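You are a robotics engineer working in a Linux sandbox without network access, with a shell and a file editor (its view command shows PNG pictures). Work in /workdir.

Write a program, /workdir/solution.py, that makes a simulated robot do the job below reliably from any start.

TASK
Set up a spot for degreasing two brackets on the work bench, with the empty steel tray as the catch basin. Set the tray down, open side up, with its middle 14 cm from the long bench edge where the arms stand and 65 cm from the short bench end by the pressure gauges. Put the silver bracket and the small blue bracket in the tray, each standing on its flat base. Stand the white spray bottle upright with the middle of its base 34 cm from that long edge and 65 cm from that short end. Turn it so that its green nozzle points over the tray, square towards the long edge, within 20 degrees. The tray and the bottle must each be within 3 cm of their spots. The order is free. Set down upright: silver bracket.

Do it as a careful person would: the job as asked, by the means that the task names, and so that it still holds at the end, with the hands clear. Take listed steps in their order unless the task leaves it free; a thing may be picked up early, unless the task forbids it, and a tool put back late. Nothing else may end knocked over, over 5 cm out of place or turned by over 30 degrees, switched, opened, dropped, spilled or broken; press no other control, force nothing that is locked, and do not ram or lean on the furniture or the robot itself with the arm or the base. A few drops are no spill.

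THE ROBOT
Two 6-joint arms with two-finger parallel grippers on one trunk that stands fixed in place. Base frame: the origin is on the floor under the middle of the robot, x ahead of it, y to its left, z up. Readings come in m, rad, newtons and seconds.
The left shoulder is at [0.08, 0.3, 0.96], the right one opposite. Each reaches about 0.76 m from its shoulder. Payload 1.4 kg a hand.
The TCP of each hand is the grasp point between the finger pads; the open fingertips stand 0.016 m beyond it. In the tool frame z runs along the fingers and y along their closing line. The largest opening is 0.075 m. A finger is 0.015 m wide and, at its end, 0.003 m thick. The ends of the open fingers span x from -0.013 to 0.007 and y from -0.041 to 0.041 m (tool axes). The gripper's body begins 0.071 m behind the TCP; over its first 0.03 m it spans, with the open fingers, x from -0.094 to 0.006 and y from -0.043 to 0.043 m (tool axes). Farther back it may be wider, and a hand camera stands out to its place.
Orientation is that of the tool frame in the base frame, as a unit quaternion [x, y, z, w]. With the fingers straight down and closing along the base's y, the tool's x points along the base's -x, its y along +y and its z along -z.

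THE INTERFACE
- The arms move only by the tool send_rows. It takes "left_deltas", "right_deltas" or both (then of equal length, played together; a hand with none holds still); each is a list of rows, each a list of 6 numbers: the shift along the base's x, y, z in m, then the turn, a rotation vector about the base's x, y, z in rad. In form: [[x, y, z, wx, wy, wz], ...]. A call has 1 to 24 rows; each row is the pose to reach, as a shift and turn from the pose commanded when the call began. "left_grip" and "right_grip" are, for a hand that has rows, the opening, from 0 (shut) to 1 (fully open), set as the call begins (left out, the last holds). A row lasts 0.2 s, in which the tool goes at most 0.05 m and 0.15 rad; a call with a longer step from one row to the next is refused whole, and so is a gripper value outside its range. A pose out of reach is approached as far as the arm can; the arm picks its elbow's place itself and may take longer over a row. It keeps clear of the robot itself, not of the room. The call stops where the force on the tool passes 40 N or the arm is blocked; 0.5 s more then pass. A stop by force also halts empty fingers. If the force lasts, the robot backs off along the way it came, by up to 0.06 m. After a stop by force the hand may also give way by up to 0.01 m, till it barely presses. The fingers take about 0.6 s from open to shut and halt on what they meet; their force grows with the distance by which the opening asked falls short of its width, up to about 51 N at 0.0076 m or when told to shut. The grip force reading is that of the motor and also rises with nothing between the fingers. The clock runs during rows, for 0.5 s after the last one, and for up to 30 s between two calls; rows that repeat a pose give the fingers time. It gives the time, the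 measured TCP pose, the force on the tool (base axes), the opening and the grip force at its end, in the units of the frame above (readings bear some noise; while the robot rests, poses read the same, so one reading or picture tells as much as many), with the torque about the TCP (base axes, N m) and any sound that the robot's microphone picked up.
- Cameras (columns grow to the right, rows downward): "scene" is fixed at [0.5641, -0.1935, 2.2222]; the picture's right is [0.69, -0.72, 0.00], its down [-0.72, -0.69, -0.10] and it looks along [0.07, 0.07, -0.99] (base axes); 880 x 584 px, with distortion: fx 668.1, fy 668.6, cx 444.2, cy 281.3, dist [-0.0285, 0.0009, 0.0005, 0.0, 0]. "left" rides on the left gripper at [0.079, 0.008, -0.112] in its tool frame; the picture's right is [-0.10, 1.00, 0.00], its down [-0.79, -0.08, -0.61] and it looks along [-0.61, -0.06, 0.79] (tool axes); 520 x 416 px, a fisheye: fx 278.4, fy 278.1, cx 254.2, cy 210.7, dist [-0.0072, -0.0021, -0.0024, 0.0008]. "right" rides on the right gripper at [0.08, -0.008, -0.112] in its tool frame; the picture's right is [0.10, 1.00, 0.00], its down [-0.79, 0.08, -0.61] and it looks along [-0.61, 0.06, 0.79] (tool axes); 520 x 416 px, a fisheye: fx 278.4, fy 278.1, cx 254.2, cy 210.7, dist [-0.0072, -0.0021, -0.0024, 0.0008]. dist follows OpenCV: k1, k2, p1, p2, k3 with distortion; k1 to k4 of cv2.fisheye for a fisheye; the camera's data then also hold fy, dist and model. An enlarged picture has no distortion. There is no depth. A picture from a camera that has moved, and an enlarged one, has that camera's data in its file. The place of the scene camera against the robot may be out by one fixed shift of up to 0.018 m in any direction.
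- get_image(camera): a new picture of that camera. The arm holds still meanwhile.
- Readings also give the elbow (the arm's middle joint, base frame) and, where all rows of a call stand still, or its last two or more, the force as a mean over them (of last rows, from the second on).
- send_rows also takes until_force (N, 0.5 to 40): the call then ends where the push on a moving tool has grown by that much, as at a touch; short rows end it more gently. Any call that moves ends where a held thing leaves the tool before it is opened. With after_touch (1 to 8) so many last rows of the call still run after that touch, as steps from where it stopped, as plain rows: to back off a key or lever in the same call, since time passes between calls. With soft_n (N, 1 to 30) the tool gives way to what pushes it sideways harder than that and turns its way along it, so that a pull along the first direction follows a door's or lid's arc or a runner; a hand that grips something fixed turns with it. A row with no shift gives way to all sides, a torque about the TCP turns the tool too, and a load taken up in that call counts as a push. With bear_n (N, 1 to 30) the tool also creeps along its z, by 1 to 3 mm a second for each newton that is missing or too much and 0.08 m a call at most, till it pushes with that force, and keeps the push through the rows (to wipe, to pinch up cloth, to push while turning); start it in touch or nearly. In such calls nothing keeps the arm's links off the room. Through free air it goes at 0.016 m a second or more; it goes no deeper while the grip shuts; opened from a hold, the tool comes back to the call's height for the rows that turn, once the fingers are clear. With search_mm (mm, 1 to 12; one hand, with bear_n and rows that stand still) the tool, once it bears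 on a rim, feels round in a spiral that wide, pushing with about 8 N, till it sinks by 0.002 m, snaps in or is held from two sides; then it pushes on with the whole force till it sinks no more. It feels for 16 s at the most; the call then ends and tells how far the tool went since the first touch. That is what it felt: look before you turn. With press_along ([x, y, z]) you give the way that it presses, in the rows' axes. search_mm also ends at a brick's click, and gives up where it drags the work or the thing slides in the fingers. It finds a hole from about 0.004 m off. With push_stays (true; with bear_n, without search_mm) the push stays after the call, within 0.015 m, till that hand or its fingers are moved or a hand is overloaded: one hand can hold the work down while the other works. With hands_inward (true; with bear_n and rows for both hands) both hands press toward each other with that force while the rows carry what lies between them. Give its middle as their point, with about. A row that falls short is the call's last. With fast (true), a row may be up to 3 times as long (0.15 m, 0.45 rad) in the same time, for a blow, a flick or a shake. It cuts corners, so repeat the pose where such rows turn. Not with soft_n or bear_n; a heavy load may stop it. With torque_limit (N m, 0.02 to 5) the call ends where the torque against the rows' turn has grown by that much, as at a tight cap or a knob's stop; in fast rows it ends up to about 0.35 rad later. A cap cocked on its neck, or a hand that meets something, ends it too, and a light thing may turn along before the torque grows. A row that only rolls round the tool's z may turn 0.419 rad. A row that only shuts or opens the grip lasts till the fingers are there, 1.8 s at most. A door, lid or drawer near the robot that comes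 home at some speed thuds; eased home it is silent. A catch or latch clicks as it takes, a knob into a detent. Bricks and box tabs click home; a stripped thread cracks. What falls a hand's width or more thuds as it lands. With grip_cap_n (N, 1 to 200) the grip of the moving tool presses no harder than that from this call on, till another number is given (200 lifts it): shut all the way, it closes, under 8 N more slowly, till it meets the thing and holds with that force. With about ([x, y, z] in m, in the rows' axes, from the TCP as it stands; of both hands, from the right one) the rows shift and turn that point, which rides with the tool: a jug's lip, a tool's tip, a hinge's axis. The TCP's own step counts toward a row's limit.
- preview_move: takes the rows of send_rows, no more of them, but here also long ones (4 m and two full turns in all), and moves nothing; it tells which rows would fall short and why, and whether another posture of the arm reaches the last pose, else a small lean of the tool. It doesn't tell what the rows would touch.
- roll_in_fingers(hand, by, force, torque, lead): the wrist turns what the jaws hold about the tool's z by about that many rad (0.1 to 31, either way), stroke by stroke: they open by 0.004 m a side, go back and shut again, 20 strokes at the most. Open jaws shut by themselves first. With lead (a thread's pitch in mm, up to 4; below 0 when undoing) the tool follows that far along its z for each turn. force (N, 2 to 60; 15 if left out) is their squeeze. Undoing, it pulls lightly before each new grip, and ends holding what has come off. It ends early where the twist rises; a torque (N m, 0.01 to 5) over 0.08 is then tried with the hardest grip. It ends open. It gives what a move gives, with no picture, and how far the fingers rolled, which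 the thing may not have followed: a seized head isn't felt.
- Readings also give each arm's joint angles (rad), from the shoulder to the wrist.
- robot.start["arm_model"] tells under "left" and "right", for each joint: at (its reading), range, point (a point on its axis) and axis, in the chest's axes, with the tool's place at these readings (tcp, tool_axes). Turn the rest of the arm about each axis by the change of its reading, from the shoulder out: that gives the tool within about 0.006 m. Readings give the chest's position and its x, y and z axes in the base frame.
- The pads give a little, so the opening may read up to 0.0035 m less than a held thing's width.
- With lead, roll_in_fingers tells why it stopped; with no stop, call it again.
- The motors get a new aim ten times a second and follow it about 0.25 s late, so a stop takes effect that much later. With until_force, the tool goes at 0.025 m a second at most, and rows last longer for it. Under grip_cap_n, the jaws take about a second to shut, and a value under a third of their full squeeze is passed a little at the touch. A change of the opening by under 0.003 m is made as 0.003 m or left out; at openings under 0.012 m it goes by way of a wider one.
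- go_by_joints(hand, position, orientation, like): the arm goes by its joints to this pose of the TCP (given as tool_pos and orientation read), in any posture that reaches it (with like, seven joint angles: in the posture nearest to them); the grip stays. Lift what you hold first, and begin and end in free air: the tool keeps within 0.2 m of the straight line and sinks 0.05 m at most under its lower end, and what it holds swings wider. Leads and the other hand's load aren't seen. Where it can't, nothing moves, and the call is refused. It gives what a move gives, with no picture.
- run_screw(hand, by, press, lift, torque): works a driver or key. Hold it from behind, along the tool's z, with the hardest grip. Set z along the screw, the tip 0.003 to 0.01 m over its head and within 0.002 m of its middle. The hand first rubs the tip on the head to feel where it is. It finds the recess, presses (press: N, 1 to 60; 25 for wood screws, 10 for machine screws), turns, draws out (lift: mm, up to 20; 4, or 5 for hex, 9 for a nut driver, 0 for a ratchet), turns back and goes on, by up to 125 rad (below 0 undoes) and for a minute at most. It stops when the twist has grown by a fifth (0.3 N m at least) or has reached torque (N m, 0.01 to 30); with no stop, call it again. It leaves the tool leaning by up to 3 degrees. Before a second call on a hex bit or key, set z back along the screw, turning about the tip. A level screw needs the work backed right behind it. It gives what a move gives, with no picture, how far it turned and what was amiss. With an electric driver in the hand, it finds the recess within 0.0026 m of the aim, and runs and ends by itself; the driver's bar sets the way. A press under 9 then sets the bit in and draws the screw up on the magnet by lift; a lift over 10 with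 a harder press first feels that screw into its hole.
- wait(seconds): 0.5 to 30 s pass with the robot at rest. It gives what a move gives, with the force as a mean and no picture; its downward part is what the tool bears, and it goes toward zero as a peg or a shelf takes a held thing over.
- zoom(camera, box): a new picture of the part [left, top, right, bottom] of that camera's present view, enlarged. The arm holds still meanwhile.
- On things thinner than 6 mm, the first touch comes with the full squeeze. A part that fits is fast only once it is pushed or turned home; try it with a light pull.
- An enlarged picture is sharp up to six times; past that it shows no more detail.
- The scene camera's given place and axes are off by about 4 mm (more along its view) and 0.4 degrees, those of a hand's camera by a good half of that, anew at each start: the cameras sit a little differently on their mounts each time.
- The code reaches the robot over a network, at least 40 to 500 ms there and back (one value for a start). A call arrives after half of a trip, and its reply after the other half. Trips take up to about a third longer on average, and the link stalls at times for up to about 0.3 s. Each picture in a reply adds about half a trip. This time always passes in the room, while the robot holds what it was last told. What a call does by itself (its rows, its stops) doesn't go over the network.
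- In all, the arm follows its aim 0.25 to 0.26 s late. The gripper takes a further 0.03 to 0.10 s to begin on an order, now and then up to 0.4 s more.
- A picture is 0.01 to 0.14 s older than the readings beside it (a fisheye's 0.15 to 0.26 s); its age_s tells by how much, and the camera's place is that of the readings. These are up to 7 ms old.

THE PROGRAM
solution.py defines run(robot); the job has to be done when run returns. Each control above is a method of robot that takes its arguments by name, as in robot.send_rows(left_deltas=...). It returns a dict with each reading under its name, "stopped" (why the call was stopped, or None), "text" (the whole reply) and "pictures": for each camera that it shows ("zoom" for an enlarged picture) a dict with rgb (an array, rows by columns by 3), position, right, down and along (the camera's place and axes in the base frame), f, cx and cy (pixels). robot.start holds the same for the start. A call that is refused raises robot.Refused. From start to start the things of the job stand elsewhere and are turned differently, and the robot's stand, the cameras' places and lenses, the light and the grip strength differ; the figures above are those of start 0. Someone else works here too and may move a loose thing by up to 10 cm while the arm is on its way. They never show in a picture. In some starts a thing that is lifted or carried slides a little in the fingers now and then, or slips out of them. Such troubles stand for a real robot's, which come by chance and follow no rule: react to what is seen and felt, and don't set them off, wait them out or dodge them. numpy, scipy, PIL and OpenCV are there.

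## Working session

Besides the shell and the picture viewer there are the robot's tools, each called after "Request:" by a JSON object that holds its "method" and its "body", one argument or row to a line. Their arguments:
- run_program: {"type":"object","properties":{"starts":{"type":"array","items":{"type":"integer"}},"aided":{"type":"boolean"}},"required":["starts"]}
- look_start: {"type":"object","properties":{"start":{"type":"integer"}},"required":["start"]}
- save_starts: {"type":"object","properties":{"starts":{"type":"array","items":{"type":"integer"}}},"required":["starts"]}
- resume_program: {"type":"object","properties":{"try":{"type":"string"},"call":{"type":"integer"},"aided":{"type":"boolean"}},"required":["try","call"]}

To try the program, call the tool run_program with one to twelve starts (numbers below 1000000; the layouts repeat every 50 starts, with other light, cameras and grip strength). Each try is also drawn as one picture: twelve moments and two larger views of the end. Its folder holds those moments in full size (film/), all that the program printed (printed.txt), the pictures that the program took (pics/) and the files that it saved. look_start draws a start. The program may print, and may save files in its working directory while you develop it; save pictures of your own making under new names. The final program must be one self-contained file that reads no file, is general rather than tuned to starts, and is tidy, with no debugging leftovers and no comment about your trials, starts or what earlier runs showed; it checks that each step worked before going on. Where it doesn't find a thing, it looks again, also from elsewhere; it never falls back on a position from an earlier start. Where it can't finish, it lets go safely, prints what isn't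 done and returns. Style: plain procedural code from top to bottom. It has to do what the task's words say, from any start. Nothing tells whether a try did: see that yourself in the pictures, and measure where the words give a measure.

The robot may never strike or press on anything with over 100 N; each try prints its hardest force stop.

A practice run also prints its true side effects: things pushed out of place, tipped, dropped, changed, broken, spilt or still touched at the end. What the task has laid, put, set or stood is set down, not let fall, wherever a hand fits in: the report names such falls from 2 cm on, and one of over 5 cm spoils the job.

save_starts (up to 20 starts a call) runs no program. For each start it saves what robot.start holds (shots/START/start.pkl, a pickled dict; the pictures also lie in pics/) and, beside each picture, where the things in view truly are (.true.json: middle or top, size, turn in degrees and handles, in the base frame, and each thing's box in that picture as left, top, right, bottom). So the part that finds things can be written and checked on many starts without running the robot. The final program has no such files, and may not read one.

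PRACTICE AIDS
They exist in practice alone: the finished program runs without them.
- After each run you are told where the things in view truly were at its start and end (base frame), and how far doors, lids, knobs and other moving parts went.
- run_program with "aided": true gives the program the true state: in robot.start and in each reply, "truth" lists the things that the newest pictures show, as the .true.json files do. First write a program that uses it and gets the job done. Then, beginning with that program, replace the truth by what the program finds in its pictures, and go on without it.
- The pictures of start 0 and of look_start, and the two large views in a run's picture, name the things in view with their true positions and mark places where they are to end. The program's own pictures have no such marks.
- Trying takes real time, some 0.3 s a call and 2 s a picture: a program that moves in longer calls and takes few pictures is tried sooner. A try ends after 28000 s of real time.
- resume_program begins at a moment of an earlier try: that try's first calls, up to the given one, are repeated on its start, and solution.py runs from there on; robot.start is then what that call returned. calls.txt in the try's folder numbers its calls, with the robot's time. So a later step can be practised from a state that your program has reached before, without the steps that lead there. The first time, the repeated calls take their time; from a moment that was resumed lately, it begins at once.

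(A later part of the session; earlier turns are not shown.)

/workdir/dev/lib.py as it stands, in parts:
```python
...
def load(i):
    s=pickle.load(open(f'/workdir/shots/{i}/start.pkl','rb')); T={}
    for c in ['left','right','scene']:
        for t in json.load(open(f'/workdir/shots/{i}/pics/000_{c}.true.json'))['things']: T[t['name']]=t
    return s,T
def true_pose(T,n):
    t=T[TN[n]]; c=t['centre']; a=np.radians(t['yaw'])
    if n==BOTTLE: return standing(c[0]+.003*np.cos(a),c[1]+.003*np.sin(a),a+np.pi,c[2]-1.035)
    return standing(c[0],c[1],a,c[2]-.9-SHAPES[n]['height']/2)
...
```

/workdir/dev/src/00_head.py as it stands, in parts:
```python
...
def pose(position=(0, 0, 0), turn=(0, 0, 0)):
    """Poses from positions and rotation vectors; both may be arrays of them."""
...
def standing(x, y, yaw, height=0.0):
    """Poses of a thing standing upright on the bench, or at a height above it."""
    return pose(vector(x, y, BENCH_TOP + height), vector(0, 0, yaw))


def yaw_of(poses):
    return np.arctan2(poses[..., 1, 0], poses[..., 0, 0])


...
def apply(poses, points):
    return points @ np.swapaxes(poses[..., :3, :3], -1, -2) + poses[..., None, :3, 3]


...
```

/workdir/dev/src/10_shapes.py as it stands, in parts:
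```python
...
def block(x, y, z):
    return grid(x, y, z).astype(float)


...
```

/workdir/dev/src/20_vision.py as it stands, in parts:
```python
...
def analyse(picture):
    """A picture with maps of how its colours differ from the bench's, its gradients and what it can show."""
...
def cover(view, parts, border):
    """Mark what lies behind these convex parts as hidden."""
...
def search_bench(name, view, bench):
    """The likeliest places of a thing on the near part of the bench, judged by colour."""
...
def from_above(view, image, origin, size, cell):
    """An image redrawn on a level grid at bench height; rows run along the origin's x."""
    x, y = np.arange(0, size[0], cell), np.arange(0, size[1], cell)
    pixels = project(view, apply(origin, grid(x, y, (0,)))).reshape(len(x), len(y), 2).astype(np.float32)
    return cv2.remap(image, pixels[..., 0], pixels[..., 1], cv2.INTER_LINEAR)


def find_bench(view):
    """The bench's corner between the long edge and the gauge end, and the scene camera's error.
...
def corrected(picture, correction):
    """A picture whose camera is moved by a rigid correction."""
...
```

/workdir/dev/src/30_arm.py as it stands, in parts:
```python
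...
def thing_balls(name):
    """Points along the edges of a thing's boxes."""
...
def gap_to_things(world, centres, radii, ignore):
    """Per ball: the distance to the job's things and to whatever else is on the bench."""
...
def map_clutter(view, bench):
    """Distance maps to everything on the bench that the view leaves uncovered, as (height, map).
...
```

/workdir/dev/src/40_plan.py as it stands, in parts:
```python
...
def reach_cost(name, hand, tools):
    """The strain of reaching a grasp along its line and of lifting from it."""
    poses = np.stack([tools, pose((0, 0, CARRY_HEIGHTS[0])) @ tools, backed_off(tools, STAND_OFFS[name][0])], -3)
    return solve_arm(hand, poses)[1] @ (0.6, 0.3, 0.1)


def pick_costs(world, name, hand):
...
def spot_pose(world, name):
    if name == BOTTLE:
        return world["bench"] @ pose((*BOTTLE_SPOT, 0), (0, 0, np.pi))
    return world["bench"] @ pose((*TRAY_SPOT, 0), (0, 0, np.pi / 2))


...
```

```bash
cd /workdir; cat dev/src/30_arm.py dev/src/40_plan.py
```

```text
# ---------------------------------------------------------------- the arms and the room they need

# Joints are heading, shoulder, elbow bend, wrist pitch, wrist yaw and roll.
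UPPER_ARM, FOREARM, FOREARM_KINK, WRIST_LINK = 0.264, 0.2522, 0.2402, 0.074
WRIST_TO_TCP = np.array([0.0441, 0, 0.1663])
LINK_TO_TOOL = pose(turn=(0, np.pi / 2, 0))
JOINT_LOW = np.array([-1.5, -1.45, -9.0, -1.536, -1.536, -2.059])
JOINT_HIGH = np.array([1.5, 2.05, 2.8, 1.536, 1.536, 2.059])
CAMERA = np.array([0.079, 0, -0.112])


def arm_base(hand):
    return np.array([0.06, 0.3 if hand == "left" else -0.3, 0.96])


def arm_frames(hand, joints):
    """Poses of the elbow, the wrist and the tool."""
    heading, shoulder, bend, pitch, yaw, roll = np.moveaxis(joints, -1, 0)
    elbow = (pose(arm_base(hand), vector(0, 0, heading)) @ pose((0.02, 0, 0), vector(0, shoulder, 0))
             @ pose((0, 0, UPPER_ARM), vector(0, bend, 0)))
    wrist = elbow @ pose((0, 0, FOREARM), vector(0, FOREARM_KINK - np.pi / 2 + pitch, 0))
    tool = wrist @ pose((WRIST_LINK, 0, 0), vector(0, 0, yaw)) @ pose(turn=vector(roll, 0, 0))
    return elbow, wrist, tool @ LINK_TO_TOOL @ pose(WRIST_TO_TCP)


def solve_arm(hand, tools):
    """Joints for tool poses, and the strain there: 0 when easy, infinite when out of reach."""
    centre = tools[..., :3, 3] - tools[..., :3, :3] @ WRIST_TO_TCP - arm_base(hand)
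    heading = np.arctan2(centre[..., 1], centre[..., 0])
    link = pose(turn=vector(0, 0, -heading)) @ tools @ LINK_TO_TOOL.T
    dip = np.arctan2(-link[..., 2, 0], link[..., 0, 0])
    out = np.hypot(centre[..., 0], centre[..., 1]) - 0.02 - WRIST_LINK * np.cos(dip)
    up = centre[..., 2] + WRIST_LINK * np.sin(dip)
    span = np.hypot(out, up)
    bend = np.arccos(np.clip((span ** 2 - UPPER_ARM ** 2 - FOREARM ** 2) / (2 * UPPER_ARM * FOREARM), -1, 1))
    shoulder = np.arctan2(out, up) - np.arctan2(FOREARM * np.sin(bend), UPPER_ARM + FOREARM * np.cos(bend))
    joints = np.stack([heading, shoulder, bend, wrap(dip - shoulder - bend - FOREARM_KINK + np.pi / 2),
                       np.arcsin(np.clip(link[..., 1, 0], -1, 1)), np.arctan2(-link[..., 1, 2], link[..., 1, 1])], -1)
    spare_turn = np.minimum(joints - JOINT_LOW, JOINT_HIGH - joints)
    spare_reach = UPPER_ARM + FOREARM - span
    strain = (2 * (ramp(spare_turn, 0.3, 0) ** 2).sum(-1) + 3 * ramp(spare_reach, 0.035, 0) ** 2
              + 2 * ramp(abs(joints[..., 4]), 0.7, 1.4) ** 2)
    return joints, np.where((spare_turn.min(-1) > 0.04) & (spare_reach > 0.003) & (abs(joints[..., 4]) < 1.35), strain, np.inf)


def hand_balls(opening):
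    """Balls (x, y, z, radius) in the tool frame that fill the hand."""
    balls = []
    for z, back, thick in ((0.014, -0.013, 0.003), (0.004, -0.018, 0.006), (-0.008, -0.024, 0.011), (-0.022, -0.032, 0.016),
                           (-0.04, -0.045, 0.022), (-0.06, -0.075, 0.03)):
        for x in np.linspace(back + thick / 2, 0.007 - thick / 2, 3):
            balls += [(x, side * (opening + thick) / 2, z, thick / 2) for side in (-1, 1)]
    wide = max(0.028, opening / 2 + 0.022)
    balls += [(x, y, -0.087, 0.016) for x in (-0.079, -0.044, -0.009) for y in np.linspace(-wide, wide, 5)]
    balls += [(-0.044, 0, z, 0.036) for z in (-0.125, -0.166)]
    balls += [(*CAMERA, 0.016), (0.05, 0, -0.123, 0.008), (0.02, 0, -0.134, 0.008)]
    return np.array(balls)


def arm_balls(hand, tools, opening):
    """Centres and radii of balls that fill the hand, the wrist and the forearm."""
    balls = hand_balls(opening)
    elbow, wrist, _ = arm_frames(hand, solve_arm(hand, tools)[0])
    centres = [apply(tools, balls[:, :3]), apply(wrist, np.array([(0, 0, 0), (WRIST_LINK, 0, 0.06)])),
               apply(elbow, vector(0, 0, np.linspace(0, 0.2, 4)))]
    return np.concatenate(centres, -2), np.r_[balls[:, 3], np.full(6, 0.042)]


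def thing_balls(name):
    """Points along the edges of a thing's boxes."""
    points = []
    for low, high in SHAPES[name]["boxes"]:
        x, y = (np.linspace(a, b, int((b - a) / 0.025) + 2) for a, b in zip(low[:2], high[:2]))
        points.append(block(x, y, (low[2], high[2])))
    return np.vstack(points)


def box_gap(points, low, high):
    beyond = np.maximum(np.subtract(low, points), points - high)
    return np.linalg.norm(np.maximum(beyond, 0), axis=-1) + np.minimum(beyond.max(-1), 0)


def gap_to_things(world, centres, radii, ignore):
    """Per ball: the distance to the job's things and to whatever else is on the bench."""
    local = apply(np.linalg.inv(world["bench"]), centres)
    gaps = np.full(centres.shape[:-1], 0.1)
    for height, distances in world["clutter"]:
        level = at(distances, local[..., 1::-1] / CLUTTER_CELL + CLUTTER_BORDER)
        above = local[..., 2] - height
        gaps = np.minimum(gaps, np.where(above > 0, np.hypot(np.maximum(level, 0), above), level) - radii)
    for name, place in world["places"].items():
        if name in ignore:
            continue
        local = apply(np.linalg.inv(place), centres)
        near = (np.hypot(local[..., 0], local[..., 1]) < SHAPES[name]["radius"] + 0.1) & (local[..., 2] < SHAPES[name]["height"] + 0.1)
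        gap = np.min([box_gap(local[near], low, high) for low, high in SHAPES[name]["boxes"]], 0)
        gaps[near] = np.minimum(gaps[near], gap - np.broadcast_to(radii, near.shape)[near])
    return gaps


def arm_gap(world, hand, tools, opening, ignore=()):
    """The least distance from an arm to anything. The fingertips may come close to the bench."""
    centres, radii = arm_balls(hand, tools, opening)
    gaps = gap_to_things(world, centres, radii, ignore)
    bench = box_gap(apply(np.linalg.inv(world["bench"]), centres), (0, 0, -1), (BENCH_DEPTH, BENCH_LENGTH, 0))
    trunk = np.minimum(box_gap(centres, (-0.3, -0.48, 0), (0.14, 0.48, 0.92)),
                       box_gap(centres, arm_base(hand) - (0.05, 0.05, 0.1), arm_base(hand) + (0.07, 0.05, 0.05)))
    fingertip = np.arange(len(radii)) < 18
    return np.minimum(gaps, np.minimum(bench + 0.014 * fingertip, trunk) - radii).min(-1)


def crowding(gap, least=0.004):
    """The cost of passing something at this distance."""
    return np.where(gap > least, 4 * ramp(gap, 0.022, 0.002) ** 2, np.inf)


CLUTTER_CELL, CLUTTER_BORDER = 0.004, 25


def map_clutter(view, bench):
    """Distance maps to everything on the bench that the view leaves uncovered, as (height, map).

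    Heights can't be seen from above: small things count as low, large equipment as tall.
    """
    size = (BENCH_DEPTH, BENCH_LENGTH)
    other = from_above(view, (view["thing"] * view["open"]).astype(np.float32), bench, size, CLUTTER_CELL) > 0.5
    other[:3] = False
    other = cv2.morphologyEx(np.pad(other, CLUTTER_BORDER).astype(np.uint8), cv2.MORPH_OPEN, np.ones((2, 2)), anchor=(0, 0))
    _, labels, stats, _ = cv2.connectedComponentsWithStats(other)
    area = stats[:, cv2.CC_STAT_AREA][labels] * other * CLUTTER_CELL ** 2
    maps = []
    for height, taken in ((0.045, area > 1.5e-4), (0.33, area > 60e-4)):
        outside, inside = (cv2.distanceTransform(mask.astype(np.uint8), cv2.DIST_L2, 5) for mask in (~taken, taken))
        maps.append((height, np.minimum(outside - inside, 1000) * CLUTTER_CELL))
    return maps


# ---------------------------------------------------------------- planning

FINGERS_DOWN = pose(turn=(0, np.pi, 0))
CARRY_HEIGHTS = np.array([0.016, 0.04, 0.056, 0.075])


def leaning(heading, pitch, lean=0.0):
    """A tool pointing down, pitched towards a heading and leaned sideways."""
    return pose(turn=(0, 0, heading)) @ pose(turn=(lean, 0, 0)) @ pose(turn=(0, -pitch, 0)) @ FINGERS_DOWN


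def pinch(spot, tip_height, turn, opening):
    """A tool whose fingertips stand over a spot with their lowest corner at a height."""
    corners = apply(turn, block((-0.013, 0.007), (-opening / 2, opening / 2), (0.016,)))
    middle = apply(turn, np.array([(-0.004, 0, 0.002)]))[0]
    return pose((spot[0] - middle[0], spot[1] - middle[1], tip_height - corners[:, 2].min())) @ turn


def list_grasps(name):
    """Ways to hold a thing: the tool's pose in the thing's frame, the opening, a cost, and whether it holds square."""
    grasps = []
    if name == BOTTLE:
        for pitch, skew in grid(np.radians((88, 94, 100, 106)), np.radians((-10, 0, 10))):
            tool = pose((0.004, 0, 0.196)) @ leaning(np.pi + skew, pitch)
            grasps.append((tool, 0.075, 0.3 * abs(pitch - 1.64) + 8 * abs(skew), True))
    elif name == TRAY:
        walls = [((along, side * 0.0598), 0.0, 0.3 + 20 * abs(along)) for side in (-1, 1) for along in (-0.06, -0.03, 0, 0.03, 0.06)]
        walls += [((side * 0.0972, along), np.pi / 2, 1.5 + 30 * abs(along)) for side in (-1, 1) for along in (-0.028, -0.014, 0, 0.014, 0.028)]
        for spot, heading, cost in walls:
            for flip, pitch in grid((0, np.pi), np.radians((-24, -12, 0, 12, 24, 35, 44, 51))):
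                tool = pinch(spot, TRAY_FLOOR + 0.003, leaning(heading + flip, pitch), 0.03)
                grasps.append((tool, 0.036, cost + 0.8 * (pitch - 0.2) ** 2, True))
    else:
        for flip, pitch, skew, lean, opening in grid((0, np.pi), np.radians((-36, -24, -12, 0, 12, 24, 35, 45, 52, 57)),
                                                     np.radians((-40, -25, -10, 0, 10, 25, 40)),
                                                     np.radians((-24, -16, -8, 0, 8, 16, 24)), (0.052, 0.068)):
            if opening < 0.06 and (abs(skew) > 0.2 or abs(lean) > 0.2):
                continue
            tool = pinch((0, 0), 0.009, leaning(flip + skew, pitch, lean), opening)
            cost = 0.8 * (pitch - 0.2) ** 2 + 5 * abs(skew) + 12 * abs(lean)
            grasps.append((tool, opening, cost, abs(skew) < 0.2 and abs(lean) < 0.2))
    tools, openings, costs, square = (np.array(column) for column in zip(*grasps))
    return {"tools": tools, "openings": openings, "costs": costs, "square": square}


GRASPS = {BOTTLE: list_grasps(BOTTLE), TRAY: list_grasps(TRAY)}
GRASPS[SILVER] = GRASPS[BLUE] = list_grasps(SILVER)
STAND_OFFS = {BOTTLE: (0.125, 0.085, 0.04), TRAY: (0.085, 0.04), SILVER: (0.09, 0.045), BLUE: (0.09, 0.045)}
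RELEASE_OPENINGS = {BOTTLE: 0.075, TRAY: 0.03, SILVER: 0.046, BLUE: 0.046}


def backed_off(tools, distance):
    return tools @ pose(vector(0, 0, -np.asarray(distance)))


def approach_lines(name, tools):
    """Tool poses along the straight way in to each grasp; the new axis comes last but two."""
    return backed_off(tools[..., None, :, :], np.linspace(0, STAND_OFFS[name][0], 5))


def reach_cost(name, hand, tools):
    """The strain of reaching a grasp along its line and of lifting from it."""
    poses = np.stack([tools, pose((0, 0, CARRY_HEIGHTS[0])) @ tools, backed_off(tools, STAND_OFFS[name][0])], -3)
    return solve_arm(hand, poses)[1] @ (0.6, 0.3, 0.1)


def pick_costs(world, name, hand):
    grasps = GRASPS[name]
    tools = world["places"][name] @ grasps["tools"]
    costs = grasps["costs"] + reach_cost(name, hand, tools)
    for opening in np.unique(grasps["openings"]):
        some = np.isfinite(costs) & (grasps["openings"] == opening)
        if some.any():
            costs[some] += crowding(arm_gap(world, hand, approach_lines(name, tools[some]), opening).min(-1))
    return costs


def in_tray(world, name, border=0.0):
    """Whether a bracket's plate lies inside the tray's walls, with a border to spare."""
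    if TRAY not in world["places"] or name not in world["places"]:
        return False
    corners = apply(np.linalg.inv(world["places"][TRAY]) @ world["places"][name], SHAPES[name]["parts"][0])
    return bool((abs(corners[:, :2]) < (0.097 - border, 0.059 - border)).all())


def riders(world, name):
    """What moves along when a thing is moved."""
    return [name] + [other for other in BRACKETS if name == TRAY and in_tray(world, other, -0.01)]


def spot_pose(world, name):
    if name == BOTTLE:
        return world["bench"] @ pose((*BOTTLE_SPOT, 0), (0, 0, np.pi))
    return world["bench"] @ pose((*TRAY_SPOT, 0), (0, 0, np.pi / 2))


def final_places(world, name):
    """The places in which a thing is done, and a cost for each."""
    if name == BOTTLE:
        short, turn = grid((0, 0.004, 0.008, 0.012, 0.016, 0.02), np.radians((-6, 0, 6))).T
        return spot_pose(world, name) @ pose(vector(short, 0, 0), vector(0, 0, turn)), 130 * short + 5 * abs(turn)
    if name == TRAY:
        turn = np.arange(24) * np.pi / 12
        return spot_pose(world, name) @ pose(turn=vector(0, 0, turn)), 6 * abs(wrap(turn, np.pi))
    along, turn = grid((-0.052, -0.044, -0.03, 0.03, 0.044, 0.052), np.arange(24) * np.pi / 12).T
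    local = pose(vector(along, 0, TRAY_FLOOR), vector(0, 0, turn))
    corners = apply(local, SHAPES[name]["parts"][0])
    room = np.minimum(((0.094, 0.057) - abs(corners[..., :2])).min((1, 2)), 2 * abs(corners[..., 0]).min(1) + 0.004)
    return world["places"][TRAY] @ local, crowding(room)


def resting_places(world, name, final):
    """Free places on the bench from which the next grasp finishes the job, and a cost for each."""
    x, y, turn = grid(np.arange(SHAPES[name]["radius"] * 0.7 + 0.03, 0.3, 0.04), np.arange(0.35, 1.35, 0.04), np.arange(12) * np.pi / 6).T
    places = world["bench"] @ pose(vector(x, y, 0), vector(0, 0, turn))
    onward = np.full(len(places), np.inf)
    grasps = GRASPS[name]
    plain = np.flatnonzero(grasps["square"] & (grasps["costs"] < grasps["costs"].min() + (0.5 if name in BRACKETS else 1.6)))
    for hand in HANDS:
        tools = grasps["tools"][plain]
        finish = (reach_cost(name, hand, final[0][:, None] @ tools) + final[1][:, None]).min(0) + grasps["costs"][plain]
        for index in np.argsort(finish)[:12]:
            onward = np.minimum(onward, finish[index] + reach_cost(name, hand, places @ tools[index]))
    for other in (BOTTLE, TRAY):
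        if other != name:
            onward[apart(places, spot_pose(world, other)) < SHAPES[name]["radius"] + SHAPES[other]["radius"] + 0.02] = np.inf
    onward[apart(places, world["places"][name]) < 0.03] += 3
    useful = np.isfinite(onward)
    return places[useful], 5 + onward[useful] + 2 * apart(places[useful], final[0][0])


def set_down_cost(world, name, hand, grasp, places):
    """The crowding met in setting a thing down at each place, opening the hand and backing off."""
    lines = approach_lines(name, places @ grasp)
    moving = riders(world, name)
    hand_gap = arm_gap(world, hand, lines, RELEASE_OPENINGS[name], moving).min(-1)
    own_gap = gap_to_things(world, apply(places, thing_balls(name)), 0.0, moving).min(-1)
    return crowding(hand_gap) + crowding(own_gap)


def plan_carry(world, name, hand, grasp, start, goal):
    """The lowest, freest way to carry a held thing from over one place to over another, or None."""
    moving = riders(world, name)
    own = thing_balls(name) - (0, 0, 0.008 if name == TRAY else 0)
    opening = 0.004 if name == TRAY else 0.03

    def gaps(places):
        return np.minimum(arm_gap(world, hand, places @ grasp, opening, moving),
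                          gap_to_things(world, apply(places, own), 0.0, moving).min(-1))

    a, b = start[:2, 3], goal[:2, 3]
    share = np.linspace(0, 1, int(np.linalg.norm(b - a) / 0.018) + 7)
    sideways = (b - a)[::-1] * (1, -1) / max(np.linalg.norm(b - a), 1e-6)
    turn = wrap(yaw_of(goal) - yaw_of(start))
    least_at_start = min(gaps(start) - 0.004, 0.006)
    best, best_cost = None, np.inf
    for aside, where, sweep in [(aside, where, sweep) for aside in (0, -0.05, 0.05, -0.1, 0.1, -0.16, 0.16)
                                for where in ((0.5, 0.15, 0.85) if aside else (0.5,))
                                for sweep in (turn, turn - np.copysign(2 * np.pi, turn))]:
        detour = 5 * abs(aside) + 0.2 * abs(sweep)
        if detour >= best_cost:
            continue
        xy = a + share[:, None] * (b - a) + np.interp(share, (0, where, 1), (0, aside, 0))[:, None] * sideways
        places = standing(xy[:, :1], xy[:, 1:], yaw_of(start) + share[:, None] * sweep, CARRY_HEIGHTS)
        strain = solve_arm(hand, places @ grasp)[1]
        if not np.isfinite(strain.min(1)).all():
            continue
        gap = gaps(places)
        least = np.minimum(least_at_start + 0.25 * np.linalg.norm(xy - a, axis=1), 0.006)[:, None]
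        costs = 0.2 * strain + np.where(gap > least, 4 * ramp(gap, 0.018, 0.002) ** 2, np.inf) + 30 * (CARRY_HEIGHTS - CARRY_HEIGHTS[0])
        level = np.pad(costs.argmin(1), 1)
        steps = np.arange(len(share))
        raised = np.maximum.reduce([level[:-2], level[1:-1], level[2:]])
        level = np.where(np.isfinite(costs[steps, raised]), raised, level[1:-1])
        cost = detour + costs[steps, level].mean() + 0.5 * costs[steps, level].max()
        if cost < best_cost:
            best, best_cost = places[steps, level], cost
    return best, best_cost


def plan_transfer(world, name, targets, is_final, avoid=()):
    """The best hand, grasp and target for one pick and set-down, or None.

    targets are places with costs. Grasps that hold a thing askew only serve to bring it nearer.
    """
    places, place_costs = targets
    grasps, start = GRASPS[name], world["places"][name]
    options = []
    for hand in HANDS:
        costs = pick_costs(world, name, hand)
        for failed_hand, index in avoid:
            costs[index] += 2.0 * (failed_hand == hand)
        for index in np.argsort(costs)[:24]:
            if np.isfinite(costs[index]):
                total = (costs[index] + place_costs + reach_cost(name, hand, places @ grasps["tools"][index])
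                         + 0.15 * abs(wrap(yaw_of(places) - yaw_of(start))) + np.where(is_final & ~grasps["square"][index], np.inf, 0))
                options.append((total.min(), hand, index, total))
    best, best_cost, carries = None, np.inf, 0
    for least, hand, index, total in sorted(options, key=lambda option: option[0]):
        if least >= best_cost - 0.3 or (best and carries >= 6) or carries >= 16:
            break
        few = np.argsort(total)[:150]
        few = few[np.isfinite(total[few])]
        total = total[few] + set_down_cost(world, name, hand, grasps["tools"][index], places[few])
        if total.min() >= best_cost - 0.3:
            continue
        target = few[total.argmin()]
        carries += 1
        path, cost = plan_carry(world, name, hand, grasps["tools"][index], start, places[target])
        if total.min() + cost < best_cost:
            best_cost = total.min() + cost
            best = {"name": name, "hand": hand, "index": index, "grasp": grasps["tools"][index], "opening": grasps["openings"][index],
                    "target": places[target], "final": bool(is_final[target]), "cost": best_cost, "path": path}
    return best


def plan_towards_goal(world, name, avoid):
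    final = final_places(world, name)
    plan = plan_transfer(world, name, final, np.ones(len(final[0]), bool), avoid)
    if plan is None or plan["cost"] > 8:
        resting = resting_places(world, name, final)
        relay = plan_transfer(world, name, resting, np.zeros(len(resting[0]), bool), avoid) if len(resting[0]) else None
        if relay and (plan is None or relay["cost"] < plan["cost"]):
            return relay
    return plan


def plan_transit(world, hand, start, goal, opening):
    """Tool poses that take the empty hand to a pose by its joints, clear of everything; or None."""
    ends = solve_arm(hand, np.array([start, goal]))[0]
    end_gaps = arm_gap(world, hand, np.array([start, goal]), opening)
    share = np.linspace(0, 1, 17)[:, None]
    random = np.random.default_rng(0)
    best, best_cost = None, np.inf
    for spread, count in ((0, 1), (0.3, 60), (0.6, 120), (0.9, 200)):
        via = ends[0] + random.uniform(0.5 - spread / 2, 0.5 + spread / 2, (count, 6)) * (ends[1] - ends[0])
        via += spread * random.normal(size=(count, 6)) * (0.4, 0.7, 0.7, 0.7, 0.4, 0.3) - spread * np.array([0, 0.5, 0, 0, 0, 0])
        via = np.clip(via, np.maximum(JOINT_LOW + 0.1, (-9, -1.1, 0.3, -9, -1.2, -9)), np.minimum(JOINT_HIGH - 0.1, (9, 9, 9, 9, 1.2, 9)))[:, None]
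        joints = np.concatenate([ends[0] + share * (via - ends[0]), via + share[1:] * (ends[1] - via)], 1)
        tools = arm_frames(hand, joints)[2]
        travel = np.cumsum(np.linalg.norm(np.diff(tools[..., :3, 3], axis=1, prepend=tools[:, :1, :3, 3]), axis=-1), 1)
        wanted = np.minimum.reduce([np.full(travel.shape, 0.04), end_gaps[0] - 0.004 + 0.2 * travel,
                                    end_gaps[1] - 0.004 + 0.2 * (travel[:, -1:] - travel)])
        lacking = np.maximum(wanted - arm_gap(world, hand, tools, opening), 0).max(1)
        costs = np.where(lacking < 0.02, 100 * lacking + travel[:, -1] + 0.1 * abs(np.diff(joints, axis=1)).sum((1, 2)), np.inf)
        if costs.min() < best_cost:
            best, best_cost = tools[costs.argmin()], costs.min()
            if lacking[costs.argmin()] < 0.003:
                break
    return best
```

```bash
cd /workdir; cat dev/lib.py dev/t_scene.py dev/t_plan.py dev/sheet.py; cat solution.py
```

```text
import glob
exec(''.join(open(f).read() for f in sorted(glob.glob('/workdir/dev/src/*.py'))))
import pickle, json, time, sys
np.set_printoptions(precision=3,suppress=True,linewidth=220)
TN={BOTTLE:'spray bottle',TRAY:'steel parts tray',SILVER:'plain bracket',BLUE:'small blue bracket'}
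def load(i):
    s=pickle.load(open(f'/workdir/shots/{i}/start.pkl','rb')); T={}
    for c in ['left','right','scene']:
        for t in json.load(open(f'/workdir/shots/{i}/pics/000_{c}.true.json'))['things']: T[t['name']]=t
    return s,T
def true_pose(T,n):
    t=T[TN[n]]; c=t['centre']; a=np.radians(t['yaw'])
    if n==BOTTLE: return standing(c[0]+.003*np.cos(a),c[1]+.003*np.sin(a),a+np.pi,c[2]-1.035)
    return standing(c[0],c[1],a,c[2]-.9-SHAPES[n]['height']/2)
def draw(view,items,k=1,box=None):
    im=view['rgb'][...,::-1].copy()
    if 'open' in view: im[view['open']==0]=im[view['open']==0]//2+np.array([40,0,40],np.uint8)
    im=cv2.resize(im,None,fx=k,fy=k,interpolation=cv2.INTER_CUBIC)
    for shape,place,col in items:
        p,_=visible_edges(shape,place,view)
        for u,v in project(view,apply(place,p)): cv2.circle(im,(int(((u+.5)*k-.5)*8),int(((v+.5)*k-.5)*8)),7,col,-1,cv2.LINE_AA,3)
    return im
from lib import *
rows=[]
for i in (map(int,sys.argv[1:]) if sys.argv[1:] else range(40)):
    s,T=load(i); t0=time.time(); v=analyse(s['pictures']['scene']); r=find_bench(v)
    if r is None: print(i,'NO BENCH'); continue
    b,C=r; v=corrected(v,C); fx,fy,_=T['work bench front']['top']; tb=standing(fx-.13,fy-.82,0); t1=time.time()
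    o=f"{i:2d} b{((b@pose((.2,.85,0)))[:2,3]-(tb@pose((.2,.85,0)))[:2,3])*1000} {np.degrees(yaw_of(b)):.1f} dz{(apply(C,s['pictures']['scene']['position'][None])[0]-s['pictures']['scene']['position'])[2]*1000:.0f}"
    for n in SHAPES:
        c=search_bench(n,v,b); tp=np.linalg.inv(tb)@true_pose(T,n)
        es=[np.linalg.inv(b)@p for p in c]; k=[j for j,e in enumerate(es) if apart(e,tp)<.025]
        if not k: o+=f' | {n[:4]} MISS'; continue
        e=es[k[0]]; d=(e[:2,3]-tp[:2,3])*1000; rows.append(d)
        o+=f" | #{k[0]} {d[0]:4.0f} {d[1]:4.0f} {np.degrees(wrap(yaw_of(e)-yaw_of(tp),SHAPES[n]['period'])):4.0f}"
    print(o,f'{t1-t0:.1f} {time.time()-t1:.1f}s')
print(np.median(rows,0),np.std(rows,0))
from lib import *
def desc(p,w):
    G=p['grasp']; z=G[:3,2]; pitch=np.degrees(np.arctan2(G[2,0],-G[2,2]))*-1
    t=np.linalg.inv(w['bench'])@p['target']
    return f"{p['name'][:5]}:{p['hand'][0].upper()} {'FIN' if p['final'] else 'rel'} c{p['cost']:.1f} p{pitch:.0f} g{GRASPS[p['name']]['costs'][p['index']]:.1f} y{np.degrees(wrap(yaw_of(t)-np.pi/2,np.pi)):.0f} h{(p['path'][:,2,3].max()-.9)*1000:.0f}"
for i in (map(int,sys.argv[1:]) if sys.argv[1:] else range(40)):
    s,T=load(i); v=analyse(s['pictures']['scene']); b,C,_=find_bench(v); fx,fy,_=T['work bench front']['top']; tb=standing(fx-.13,fy-.815,0)
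    v=corrected(v,C); tp=true_pose(T,BLUE); e=search_bench(BLUE,v,b)[0]; sh=pose(np.r_[(tp-e)[:2,3],0]); v=corrected(v,sh)
    w={'bench':tb,'places':{n:true_pose(T,n) for n in SHAPES}}
    for n in SHAPES: cover(v,[apply(w['places'][n],p) for p in SHAPES[n]['parts']],4)
    cover(v,[apply(tb,block((-.1,.12),(0,1.63),(0,)))],0)
    w['clutter']=map_clutter(v,tb); o=[]; t0=time.time()
    for n in (BOTTLE,TRAY,SILVER,BLUE):
        for k in range(3):
            p=plan_towards_goal(w,n,())
            if p is None: o.append(n[:5]+':NONE'); w['places'][n]=final_places(w,n)[0][0]; break
            o.append(desc(p,w)); w['places'][n]=p['target']
            if p['final']: break
    print(i,' | '.join(o),f'{time.time()-t0:.0f}s',flush=True)
import sys, cv2, numpy as np, os
out=sys.argv[1]; cols=int(sys.argv[2]); W=int(sys.argv[3]); fs=sys.argv[4:]
ims=[]
for f in fs:
    m=cv2.imread(f); m=cv2.resize(m,(W,int(m.shape[0]*W/m.shape[1])),interpolation=cv2.INTER_AREA if m.shape[1]>W else cv2.INTER_CUBIC)
    cv2.putText(m,os.path.basename(f)[:-4],(3,14),0,0.45,(0,0,255),1); ims.append(m)
rows=[]
for i in range(0,len(ims),cols):
    r=ims[i:i+cols]; H=max(m.shape[0] for m in r)
    r=[cv2.copyMakeBorder(m,0,H-m.shape[0],0,0,0) for m in r]+[np.zeros((H,W,3),np.uint8)]*(cols-len(r))
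    rows.append(np.hstack(r))
cv2.imwrite(out,np.vstack(rows))
import numpy as np, pickle
from scipy.spatial.transform import Rotation as Rot
def frame(z,x):
    z=np.array(z,float);z/=np.linalg.norm(z);x=np.array(x,float);x-=z*(x@z);x/=np.linalg.norm(x)
    return np.c_[x,np.cross(z,x),z]
def run(robot):
    log=[]
    def go(h,p,R):
        try:
            r=robot.go_by_joints(hand=h,position=list(map(float,p)),orientation=Rot.from_matrix(R).as_quat().tolist()); log.append(r)
        except robot.Refused as e: print('refused',e)
    def pics(h,box=[130,0,390,260]):
        log.append(robot.get_image(camera=h)); log.append(robot.zoom(camera=h,box=box))
    r=robot.send_rows(left_deltas=[[-0.0,0,0.035*i,0,0,0] for i in range(1,5)],right_deltas=[[0,0,0.035*i,0,0,0] for i in range(1,5)]); log.append(r)
    go('left',[0.33,0.27,1.03],frame([.72,-.64,-1.0],[0,0,-1]))
    pics('left')
    go('left',[0.33,0.27,1.10],frame([.72,-.64,-1.3],[0,0,-1]))
    pics('left')
    go('left',[0.33,0.27,1.15],frame([.72,-.64,-1.0],[0,0,-1]))
    pics('left')
    go('right',[0.36,-0.06,1.05],frame([.64,.77,-0.7],[0,0,-1]))
    pics('right')
    go('right',[0.40,-0.1,1.30],frame([1,0,0],[0,0,-1]))
    go('left',[0.33,0.08,1.30],frame([0.3,-1,-.8],[0,0,-1]))
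    pics('left')
    log.append(robot.zoom(camera='scene',box=[200,260,400,460]))
    go('right',[0.40,-0.1,1.30],frame([1,0,0],[0,1,0]))
    pics('left')
    log.append(robot.zoom(camera='scene',box=[200,260,400,460]))
    pickle.dump(log,open('log.pkl','wb'))
```

View /workdir/start0/pics/000_scene.png

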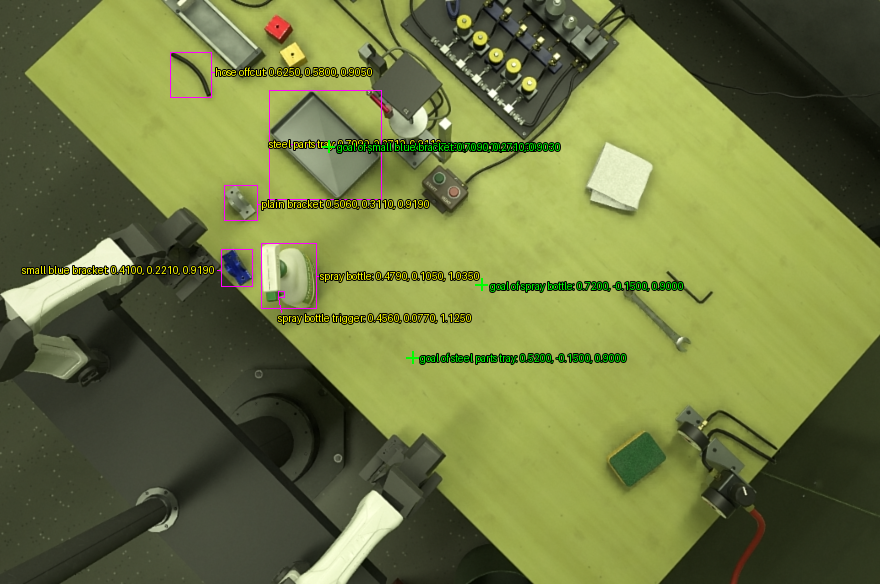

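```bash
cd /workdir; find runs | head -80; cat dev/p1.txt dev/p2.txt
```

```text
runs
runs/002_start1
runs/002_start1/pics
runs/002_start1/pics/000_scene.png
runs/002_start1/pics/000_left.json
runs/002_start1/pics/000_left.png
runs/002_start1/pics/000_scene.json
runs/002_start1/pics/000_right.png
runs/002_start1/pics/000_right.json
runs/004_start0
runs/004_start0/film
runs/004_start0/film/05_6s.png
runs/004_start0/film/01_0s.png
runs/004_start0/film/03_6s.png
runs/004_start0/film/09_11s.png
runs/004_start0/film/02_6s.png
runs/004_start0/film/11_11s.png
runs/004_start0/film/10_11s.png
runs/004_start0/film/08_11s.png
runs/004_start0/film/04_6s.png
runs/004_start0/film/00_0s.png
runs/004_start0/film/07_11s.png
runs/004_start0/film/06_11s.png
runs/004_start0/calls.txt
runs/004_start0/solution.py
runs/004_start0/printed.txt
runs/004_start0/pics
runs/004_start0/pics/012_right.png
runs/004_start0/pics/004_zoom.png
runs/004_start0/pics/000_scene.png
runs/004_start0/pics/010_right.json
runs/004_start0/pics/003_zoom.json
runs/004_start0/pics/017_zoom.json
runs/004_start0/pics/007_right.json
runs/004_start0/pics/000_left.json
runs/004_start0/pics/016_left.json
runs/004_start0/pics/000_left.png
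runs/004_start0/pics/002_zoom.json
runs/004_start0/pics/000_scene.json
runs/004_start0/pics/013_left.json
runs/004_start0/pics/013_left.png
runs/004_start0/pics/000_right.png
runs/004_start0/pics/001_zoom.png
runs/004_start0/pics/001_zoom.json
runs/004_start0/pics/007_right.png
runs/004_start0/pics/004_zoom.json
runs/004_start0/pics/003_zoom.png
runs/004_start0/pics/017_zoom.png
runs/004_start0/pics/016_left.png
runs/004_start0/pics/002_zoom.png
runs/004_start0/pics/012_right.json
runs/004_start0/pics/010_right.png
runs/004_start0/pics/000_right.json
runs/004_start0/log.pkl
runs/004_start0/film.png
runs/005_start0
runs/005_start0/film
runs/005_start0/film/05_6s.png
runs/005_start0/film/01_0s.png
runs/005_start0/film/03_6s.png
runs/005_start0/film/08_12s.png
runs/005_start0/film/09_12s.png
runs/005_start0/film/06_12s.png
runs/005_start0/film/02_6s.png
runs/005_start0/film/04_6s.png
runs/005_start0/film/07_12s.png
runs/005_start0/film/00_0s.png
runs/005_start0/film/10_13s.png
runs/005_start0/film/11_13s.png
runs/005_start0/calls.txt
runs/005_start0/solution.py
runs/005_start0/printed.txt
runs/005_start0/pics
runs/005_start0/pics/011_zoom.png
runs/005_start0/pics/007_zoom.json
runs/005_start0/pics/024_zoom.json
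runs/005_start0/pics/004_zoom.png
runs/005_start0/pics/000_scene.png
runs/005_start0/pics/023_zoom.png
runs/005_start0/pics/000_left.json
0 spray:R FIN c0.3 p100 g0.0 y-90 h16 | steel:L FIN c3.5 p51 g2.3 y-0 h40 | silve:L FIN c4.5 p45 g2.8 y90 h40 | blue :R FIN c2.6 p52 g0.4 y90 h40 2s
1 spray:R FIN c0.3 p100 g0.0 y-90 h16 | steel:L FIN c4.9 p51 g2.3 y-0 h75 | silve:L FIN c1.8 p45 g0.3 y60 h40 | blue :L FIN c7.1 p52 g0.4 y45 h40 3s
2 spray:R FIN c0.3 p100 g0.0 y-90 h16 | steel:L FIN c3.9 p51 g2.3 y-0 h40 | silve:L FIN c2.5 p52 g0.4 y60 h40 | blue :R FIN c2.9 p45 g0.3 y90 h40 3s
3 spray:R FIN c0.3 p100 g0.0 y-90 h16 | steel:L FIN c2.1 p35 g1.6 y-0 h16 | silve:L FIN c2.6 p35 g0.1 y60 h56 | blue :R FIN c2.2 p52 g0.4 y90 h56 3s
4 spray:R FIN c0.3 p100 g0.0 y-90 h16 | steel:L FIN c8.1 p51 g2.7 y-15 h16 | silve:L rel c6.2 p35 g0.1 y-90 h16 | silve:R FIN c1.1 p24 g0.0 y75 h40 | blue :R FIN c1.9 p52 g0.4 y75 h40 4s
5 spray:R FIN c2.4 p106 g0.1 y-90 h16 | steel:L rel c11.7 p51 g1.9 y0 h75 | steel:R FIN c2.1 p35 g1.6 y-0 h16 | silve:L rel c6.0 p45 g0.3 y60 h16 | silve:R FIN c1.4 p45 g0.3 y90 h40 | blue :L rel c13.2 p57 g4.7 y-90 h16 | blue :R FIN c1.1 p35 g0.1 y90 h40 4s
6 spray:R FIN c0.3 p100 g0.0 y-90 h16 | steel:L FIN c2.4 p44 g1.8 y-0 h16 | silve:L FIN c2.4 p45 g0.3 y60 h56 | blue :L FIN c6.1 p57 g0.5 y45 h56 4s
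7 spray:R FIN c3.1 p100 g0.0 y-90 h16 | steel:L rel c11.2 p51 g2.3 y0 h40 | steel:R FIN c2.2 p44 g1.8 y-0 h16 | silve:L rel c9.9 p52 g2.6 y60 h16 | silve:R FIN c1.2 p45 g0.3 y90 h40 | blue :L rel c6.2 p45 g0.3 y60 h16 | blue :R FIN c1.2 p45 g0.3 y90 h40 4s
8 spray:R FIN c0.3 p100 g0.0 y-90 h16 | steel:NONE | silve:L FIN c0.9 p35 g0.1 y90 h40 | blue :L rel c8.7 p45 g2.5 y0 h16 | blue :L FIN c2.1 p45 g0.3 y60 h40 3s
9 spray:R FIN c0.3 p100 g0.0 y-90 h16 | steel:L FIN c9.3 p51 g2.7 y-15 h75 | silve:L rel c7.1 p35 g1.0 y-90 h16 | silve:R FIN c1.1 p24 g0.0 y75 h40 | blue :R FIN c7.4 p52 g2.9 y60 h40 5s
10 spray:R FIN c2.4 p106 g0.1 y-90 h16 | steel:L rel c11.2 p44 g1.8 y0 h75 | steel:R FIN c2.1 p35 g1.6 y-0 h16 | silve:L rel c6.0 p45 g0.3 y-90 h16 | silve:R FIN c1.0 p35 g0.1 y90 h40 | blue :L rel c10.4 p52 g2.6 y-90 h16 | blue :R FIN c1.1 p35 g0.1 y90 h40 5s
11 spray:R FIN c0.3 p100 g0.0 y-90 h16 | steel:L FIN c8.2 p51 g2.7 y-15 h16 | silve:R FIN c1.3 p35 g0.1 y75 h40 | blue :R FIN c4.8 p52 g1.3 y90 h40 6s
12 spray:R FIN c0.3 p100 g0.0 y-90 h16 | steel:L FIN c3.9 p51 g2.3 y-0 h40 | silve:L FIN c2.7 p52 g0.4 y60 h40 | blue :R FIN c6.4 p52 g2.9 y90 h56 3s
13 spray:R FIN c0.3 p100 g0.0 y-90 h16 | steel:L FIN c7.9 p51 g2.7 y-15 h16 | silve:L FIN c6.7 p57 g0.5 y45 h40 | blue :R FIN c1.5 p45 g0.3 y75 h40 2s
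14 spray:R FIN c0.3 p100 g0.0 y-90 h16 | steel:L FIN c8.2 p51 g2.7 y-15 h40 | silve:L rel c5.9 p45 g0.3 y-90 h16 | silve:R FIN c1.1 p24 g0.0 y75 h40 | blue :L rel c5.7 p35 g0.1 y-90 h16 | blue :R FIN c1.3 p24 g0.0 y75 h40 6s
15 spray:R FIN c0.3 p100 g0.0 y-90 h16 | steel:L FIN c3.1 p44 g2.2 y-0 h16 | silve:L FIN c1.4 p35 g0.1 y90 h40 | blue :L FIN c1.7 p45 g0.3 y60 h56 4s
16 spray:R FIN c0.3 p100 g0.0 y-90 h16 | steel:L FIN c2.4 p44 g1.8 y-0 h16 | silve:R FIN c1.2 p35 g0.1 y90 h40 | blue :R FIN c3.2 p52 g0.4 y90 h56 3s
17 spray:R FIN c2.4 p106 g0.1 y-90 h16 | steel:L rel c11.3 p51 g2.3 y0 h75 | steel:R FIN c2.1 p35 g1.6 y-0 h16 | silve:L rel c7.2 p45 g1.1 y60 h16 | silve:R FIN c1.4 p45 g0.3 y90 h40 | blue :L rel c7.7 p45 g1.1 y60 h16 | blue :R FIN c1.4 p45 g0.3 y90 h40 3s
18 spray:R FIN c0.3 p100 g0.0 y-90 h16 | steel:L rel c11.0 p51 g2.3 y0 h40 | steel:R FIN c1.0 p0 g0.3 y-0 h16 | silve:L rel c5.7 p35 g0.1 y-90 h16 | silve:R FIN c0.8 p24 g0.0 y90 h40 | blue :R FIN c3.3 p52 g1.3 y-75 h40 5s
19 spray:R FIN c0.3 p100 g0.0 y-90 h16 | steel:L FIN c5.1 p44 g2.2 y-0 h75 | silve:R FIN c1.0 p45 g0.3 y90 h40 | blue :R FIN c2.5 p52 g0.4 y90 h56 4s
20 spray:R FIN c0.5 p94 g0.0 y-90 h16 | steel:L rel c9.8 p35 g1.6 y0 h75 | steel:R FIN c1.1 p-12 g0.4 y-0 h16 | silve:L rel c5.7 p35 g0.1 y-0 h16 | silve:R FIN c1.5 p24 g0.0 y90 h40 | blue :R FIN c1.5 p45 g0.3 y90 h40 5s
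21 spray:R FIN c0.3 p100 g0.0 y-90 h16 | steel:L FIN c8.1 p51 g2.7 y-15 h16 | silve:L rel c8.8 p35 g2.3 y-60 h16 | silve:R FIN c1.2 p24 g0.0 y75 h40 | blue :R FIN c0.9 p24 g0.0 y75 h40 3s
22 spray:R FIN c0.3 p100 g0.0 y-90 h16 | steel:L FIN c4.5 p35 g2.5 y-0 h16 | silve:R FIN c1.2 p45 g0.3 y90 h40 | blue :L rel c12.4 p12 g3.5 y-90 h40 | blue :R FIN c1.4 p24 g0.0 y90 h40 3s
23 spray:R FIN c2.5 p106 g0.1 y-90 h16 | steel:L rel c10.8 p51 g1.9 y0 h40 | steel:R FIN c2.1 p35 g1.6 y-0 h16 | silve:L rel c9.4 p52 g2.6 y60 h16 | silve:R FIN c1.4 p45 g0.3 y90 h40 | blue :L rel c6.0 p45 g0.3 y60 h16 | blue :R FIN c1.4 p45 g0.3 y90 h40 3s
24 spray:R FIN c0.3 p100 g0.0 y-90 h16 | steel:L rel c8.4 p35 g1.6 y0 h16 | steel:R FIN c1.1 p-12 g0.4 y-0 h16 | silve:R FIN c1.4 p45 g0.3 y90 h40 | blue :R FIN c6.2 p52 g2.9 y-60 h40 2s
25 spray:R FIN c0.3 p100 g0.0 y-90 h16 | steel:L FIN c4.5 p51 g1.9 y-0 h75 | silve:L FIN c1.5 p52 g0.4 y75 h40 | blue :L FIN c6.5 p52 g0.4 y45 h40 3s
26 spray:R FIN c0.4 p100 g0.0 y-90 h16 | steel:R FIN c6.5 p51 g2.3 y-0 h75 | silve:R FIN c2.2 p52 g0.4 y90 h40 | blue :R FIN c1.6 p35 g0.1 y90 h56 3s
27 spray:R FIN c0.3 p100 g0.0 y-90 h16 | steel:L FIN c4.3 p44 g2.2 y-0 h75 | silve:R FIN c1.7 p45 g0.3 y90 h40 | blue :L FIN c1.7 p45 g0.3 y60 h40 3s
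28 spray:R FIN c0.3 p100 g0.0 y-90 h16 | steel:L FIN c9.4 p51 g2.7 y-15 h75 | silve:L rel c5.8 p35 g0.1 y0 h16 | silve:R FIN c1.6 p24 g0.0 y75 h40 | blue :L rel c5.7 p45 g0.3 y-90 h16 | blue :R FIN c1.0 p24 g0.0 y75 h40 5s
29 spray:R FIN c0.3 p100 g0.0 y-90 h16 | steel:L FIN c3.3 p44 g2.2 y-0 h40 | silve:L FIN c1.7 p45 g0.3 y60 h40 | blue :R FIN c3.3 p45 g1.1 y90 h56 2s
30 spray:R FIN c0.3 p100 g0.0 y-90 h16 | steel:L FIN c4.8 p51 g2.3 y-0 h40 | silve:R FIN c2.4 p35 g0.1 y90 h40 | blue :R FIN c4.7 p52 g1.3 y-75 h40 3s
31 spray:R FIN c0.4 p100 g0.0 y-90 h16 | steel:NONE | silve:R FIN c1.1 p24 g0.0 y90 h40 | blue :R FIN c1.7 p24 g0.0 y90 h56 4s
32 spray:R FIN c0.3 p100 g0.0 y-90 h16 | steel:L FIN c3.6 p51 g2.3 y-0 h40 | silve:L FIN c2.3 p52 g0.4 y60 h40 | blue :R FIN c1.8 p35 g0.1 y90 h56 4s
33 spray:R FIN c0.3 p100 g0.0 y-90 h16 | steel:L rel c10.7 p44 g1.8 y0 h75 | steel:R FIN c1.9 p-24 g1.2 y-0 h16 | silve:L FIN c5.6 p57 g0.5 y45 h40 | blue :L rel c6.4 p45 g0.3 y0 h16 | blue :R FIN c1.9 p24 g0.0 y90 h40 8s
34 spray:R FIN c2.2 p94 g1.4 y-90 h16 | steel:L rel c12.7 p51 g2.3 y0 h75 | steel:R FIN c1.1 p0 g0.3 y-0 h16 | silve:L rel c6.0 p35 g0.1 y60 h16 | silve:R FIN c1.0 p12 g0.0 y90 h40 | blue :R FIN c1.5 p24 g0.0 y90 h56 5s
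35 spray:R FIN c0.3 p100 g0.0 y-90 h16 | steel:L rel c10.7 p51 g1.9 y0 h40 | steel:R FIN c1.8 p-24 g1.2 y-0 h16 | silve:R FIN c1.5 p45 g0.3 y90 h40 | blue :R FIN c1.7 p35 g0.1 y90 h56 5s
36 spray:R FIN c2.5 p106 g0.1 y-90 h16 | steel:L rel c10.0 p51 g1.9 y0 h40 | steel:R FIN c2.1 p35 g1.6 y-0 h16 | silve:L rel c6.4 p45 g0.3 y-90 h16 | silve:R FIN c1.0 p35 g0.1 y90 h40 | blue :L rel c5.9 p45 g0.3 y-90 h16 | blue :R FIN c1.0 p35 g0.1 y90 h40 4s
37 spray:R FIN c0.3 p100 g0.0 y-90 h16 | steel:L FIN c7.9 p51 g2.7 y-15 h16 | silve:L FIN c6.1 p57 g0.5 y45 h56 | blue :R FIN c1.5 p35 g0.1 y75 h40 2s
38 spray:R FIN c0.5 p94 g0.0 y-90 h16 | steel:L rel c9.5 p51 g1.9 y0 h56 | steel:R FIN c1.0 p0 g0.3 y-0 h16 | silve:L FIN c6.6 p57 g0.5 y45 h40 | blue :R FIN c1.6 p24 g0.0 y90 h56 6s
39 spray:R FIN c0.3 p100 g0.0 y-90 h16 | steel:L rel c8.3 p35 g1.6 y0 h16 | steel:R FIN c1.1 p-12 g0.4 y-0 h16 | silve:L FIN c6.7 p57 g0.5 y45 h56 | blue :R FIN c2.8 p52 g1.3 y90 h56 2s
```

```bash
cd /workdir/dev; df -h /workdir | tail -1; cat ../runs/005_start0/pics/024_zoom.json; head -30 ../runs/005_start0/calls.txt; cat > t_c.py <<'E'
from lib import *
ims=[]
for i in map(int,sys.argv[1:]):
    s,T=load(i); v=analyse(s['pictures']['scene']); b,C,_=find_bench(v); fx,fy,_=T['work bench front']['top']; tb=standing(fx-.13,fy-.815,0)
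    v=corrected(v,C); tp=true_pose(T,BLUE); e=search_bench(BLUE,v,b)[0]; sh=pose(np.r_[(tp-e)[:2,3],0]); v=corrected(v,sh)
    w={'bench':tb,'places':{n:true_pose(T,n) for n in SHAPES}}
    for n in SHAPES: cover(v,[apply(w['places'][n],p) for p in SHAPES[n]['parts']],4)
    cover(v,[apply(tb,block((-.1,.12),(0,1.63),(0,)))],0)
    w['clutter']=map_clutter(v,tb)
    print(i,tb[:2,3],{n:(p[:2,3],round(np.degrees(yaw_of(p)))) for n,p in w['places'].items()},v['position'])
    im=from_above(v,v['rgb'][...,::-1].copy(),tb,(BENCH_DEPTH,BENCH_LENGTH),0.002)
    for (h,d),col in zip(w['clutter'],((255,0,0),(0,0,255))):
        m=cv2.resize((d[25:-25,25:-25]<0).astype(np.uint8),im.shape[1::-1],interpolation=0)
        cv2.drawContours(im,cv2.findContours(m,cv2.RETR_LIST,1)[0],-1,col,1)
    ims.append(im[::-1,::-1])
    w['places'][BOTTLE]=spot_pose(w,BOTTLE)
    for h in HANDS:
        G=GRASPS[TRAY]; r=reach_cost(TRAY,h,w['places'][TRAY]@G['tools']); print(h,np.isfinite(r).sum(),np.isfinite(pick_costs(w,TRAY,h)).sum())
    print(gap_to_things(w,apply(w['places'][TRAY],thing_balls(TRAY)),0.,[TRAY]).min())
cv2.imwrite('a.png',np.vstack(ims))
E
python t_c.py 8 31
```

```text
/dev/vda        252G  1.6G   80G   2% /
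{"position": [0.5641, -0.1935, 2.2222], "right": [0.6933, -0.7207, 0.0], "down": [-0.7169, -0.6897, -0.1017], "along": [0.0733, 0.0705, -0.9948], "f": 1929.6, "cx": 858.4, "cy": 61.8, "age_s": 0.028}1 1.5 s send_rows
2 2.7 s go_by_joints
3 2.9 s get_image
4 3.2 s zoom
5 4.4 s go_by_joints
6 4.6 s get_image
7 4.9 s zoom
8 6.0 s go_by_joints
9 6.2 s get_image
10 6.4 s zoom
11 7.8 s go_by_joints
12 8.0 s get_image
13 8.3 s zoom
14 9.6 s go_by_joints
15 10.0 s get_image
16 10.3 s zoom
17 10.5 s zoom
18 12.1 s go_by_joints
19 12.3 s get_image
20 12.6 s zoom
21 12.8 s zoom
8 [ 0.33  -0.745] {'spray bottle': (array([0.437, 0.133]), -130), 'steel tray': (array([0.739, 0.359]), -90), 'silver bracket': (array([0.481, 0.365]), -18), 'blue bracket': (array([0.55 , 0.278]), -91)} [0.546 0.142 2.193]
left 2 0
right 0 0
0.011200000531971455
31 [ 0.33  -1.045] {'spray bottle': (array([ 0.514, -0.098]), -130), 'steel tray': (array([0.744, 0.054]), -90), 'silver bracket': (array([0.427, 0.026]), 35), 'blue bracket': (array([ 0.396, -0.097]), -40)} [ 0.584 -0.446  2.281]
left 0 0
right 0 0
0.012000000104308128
```

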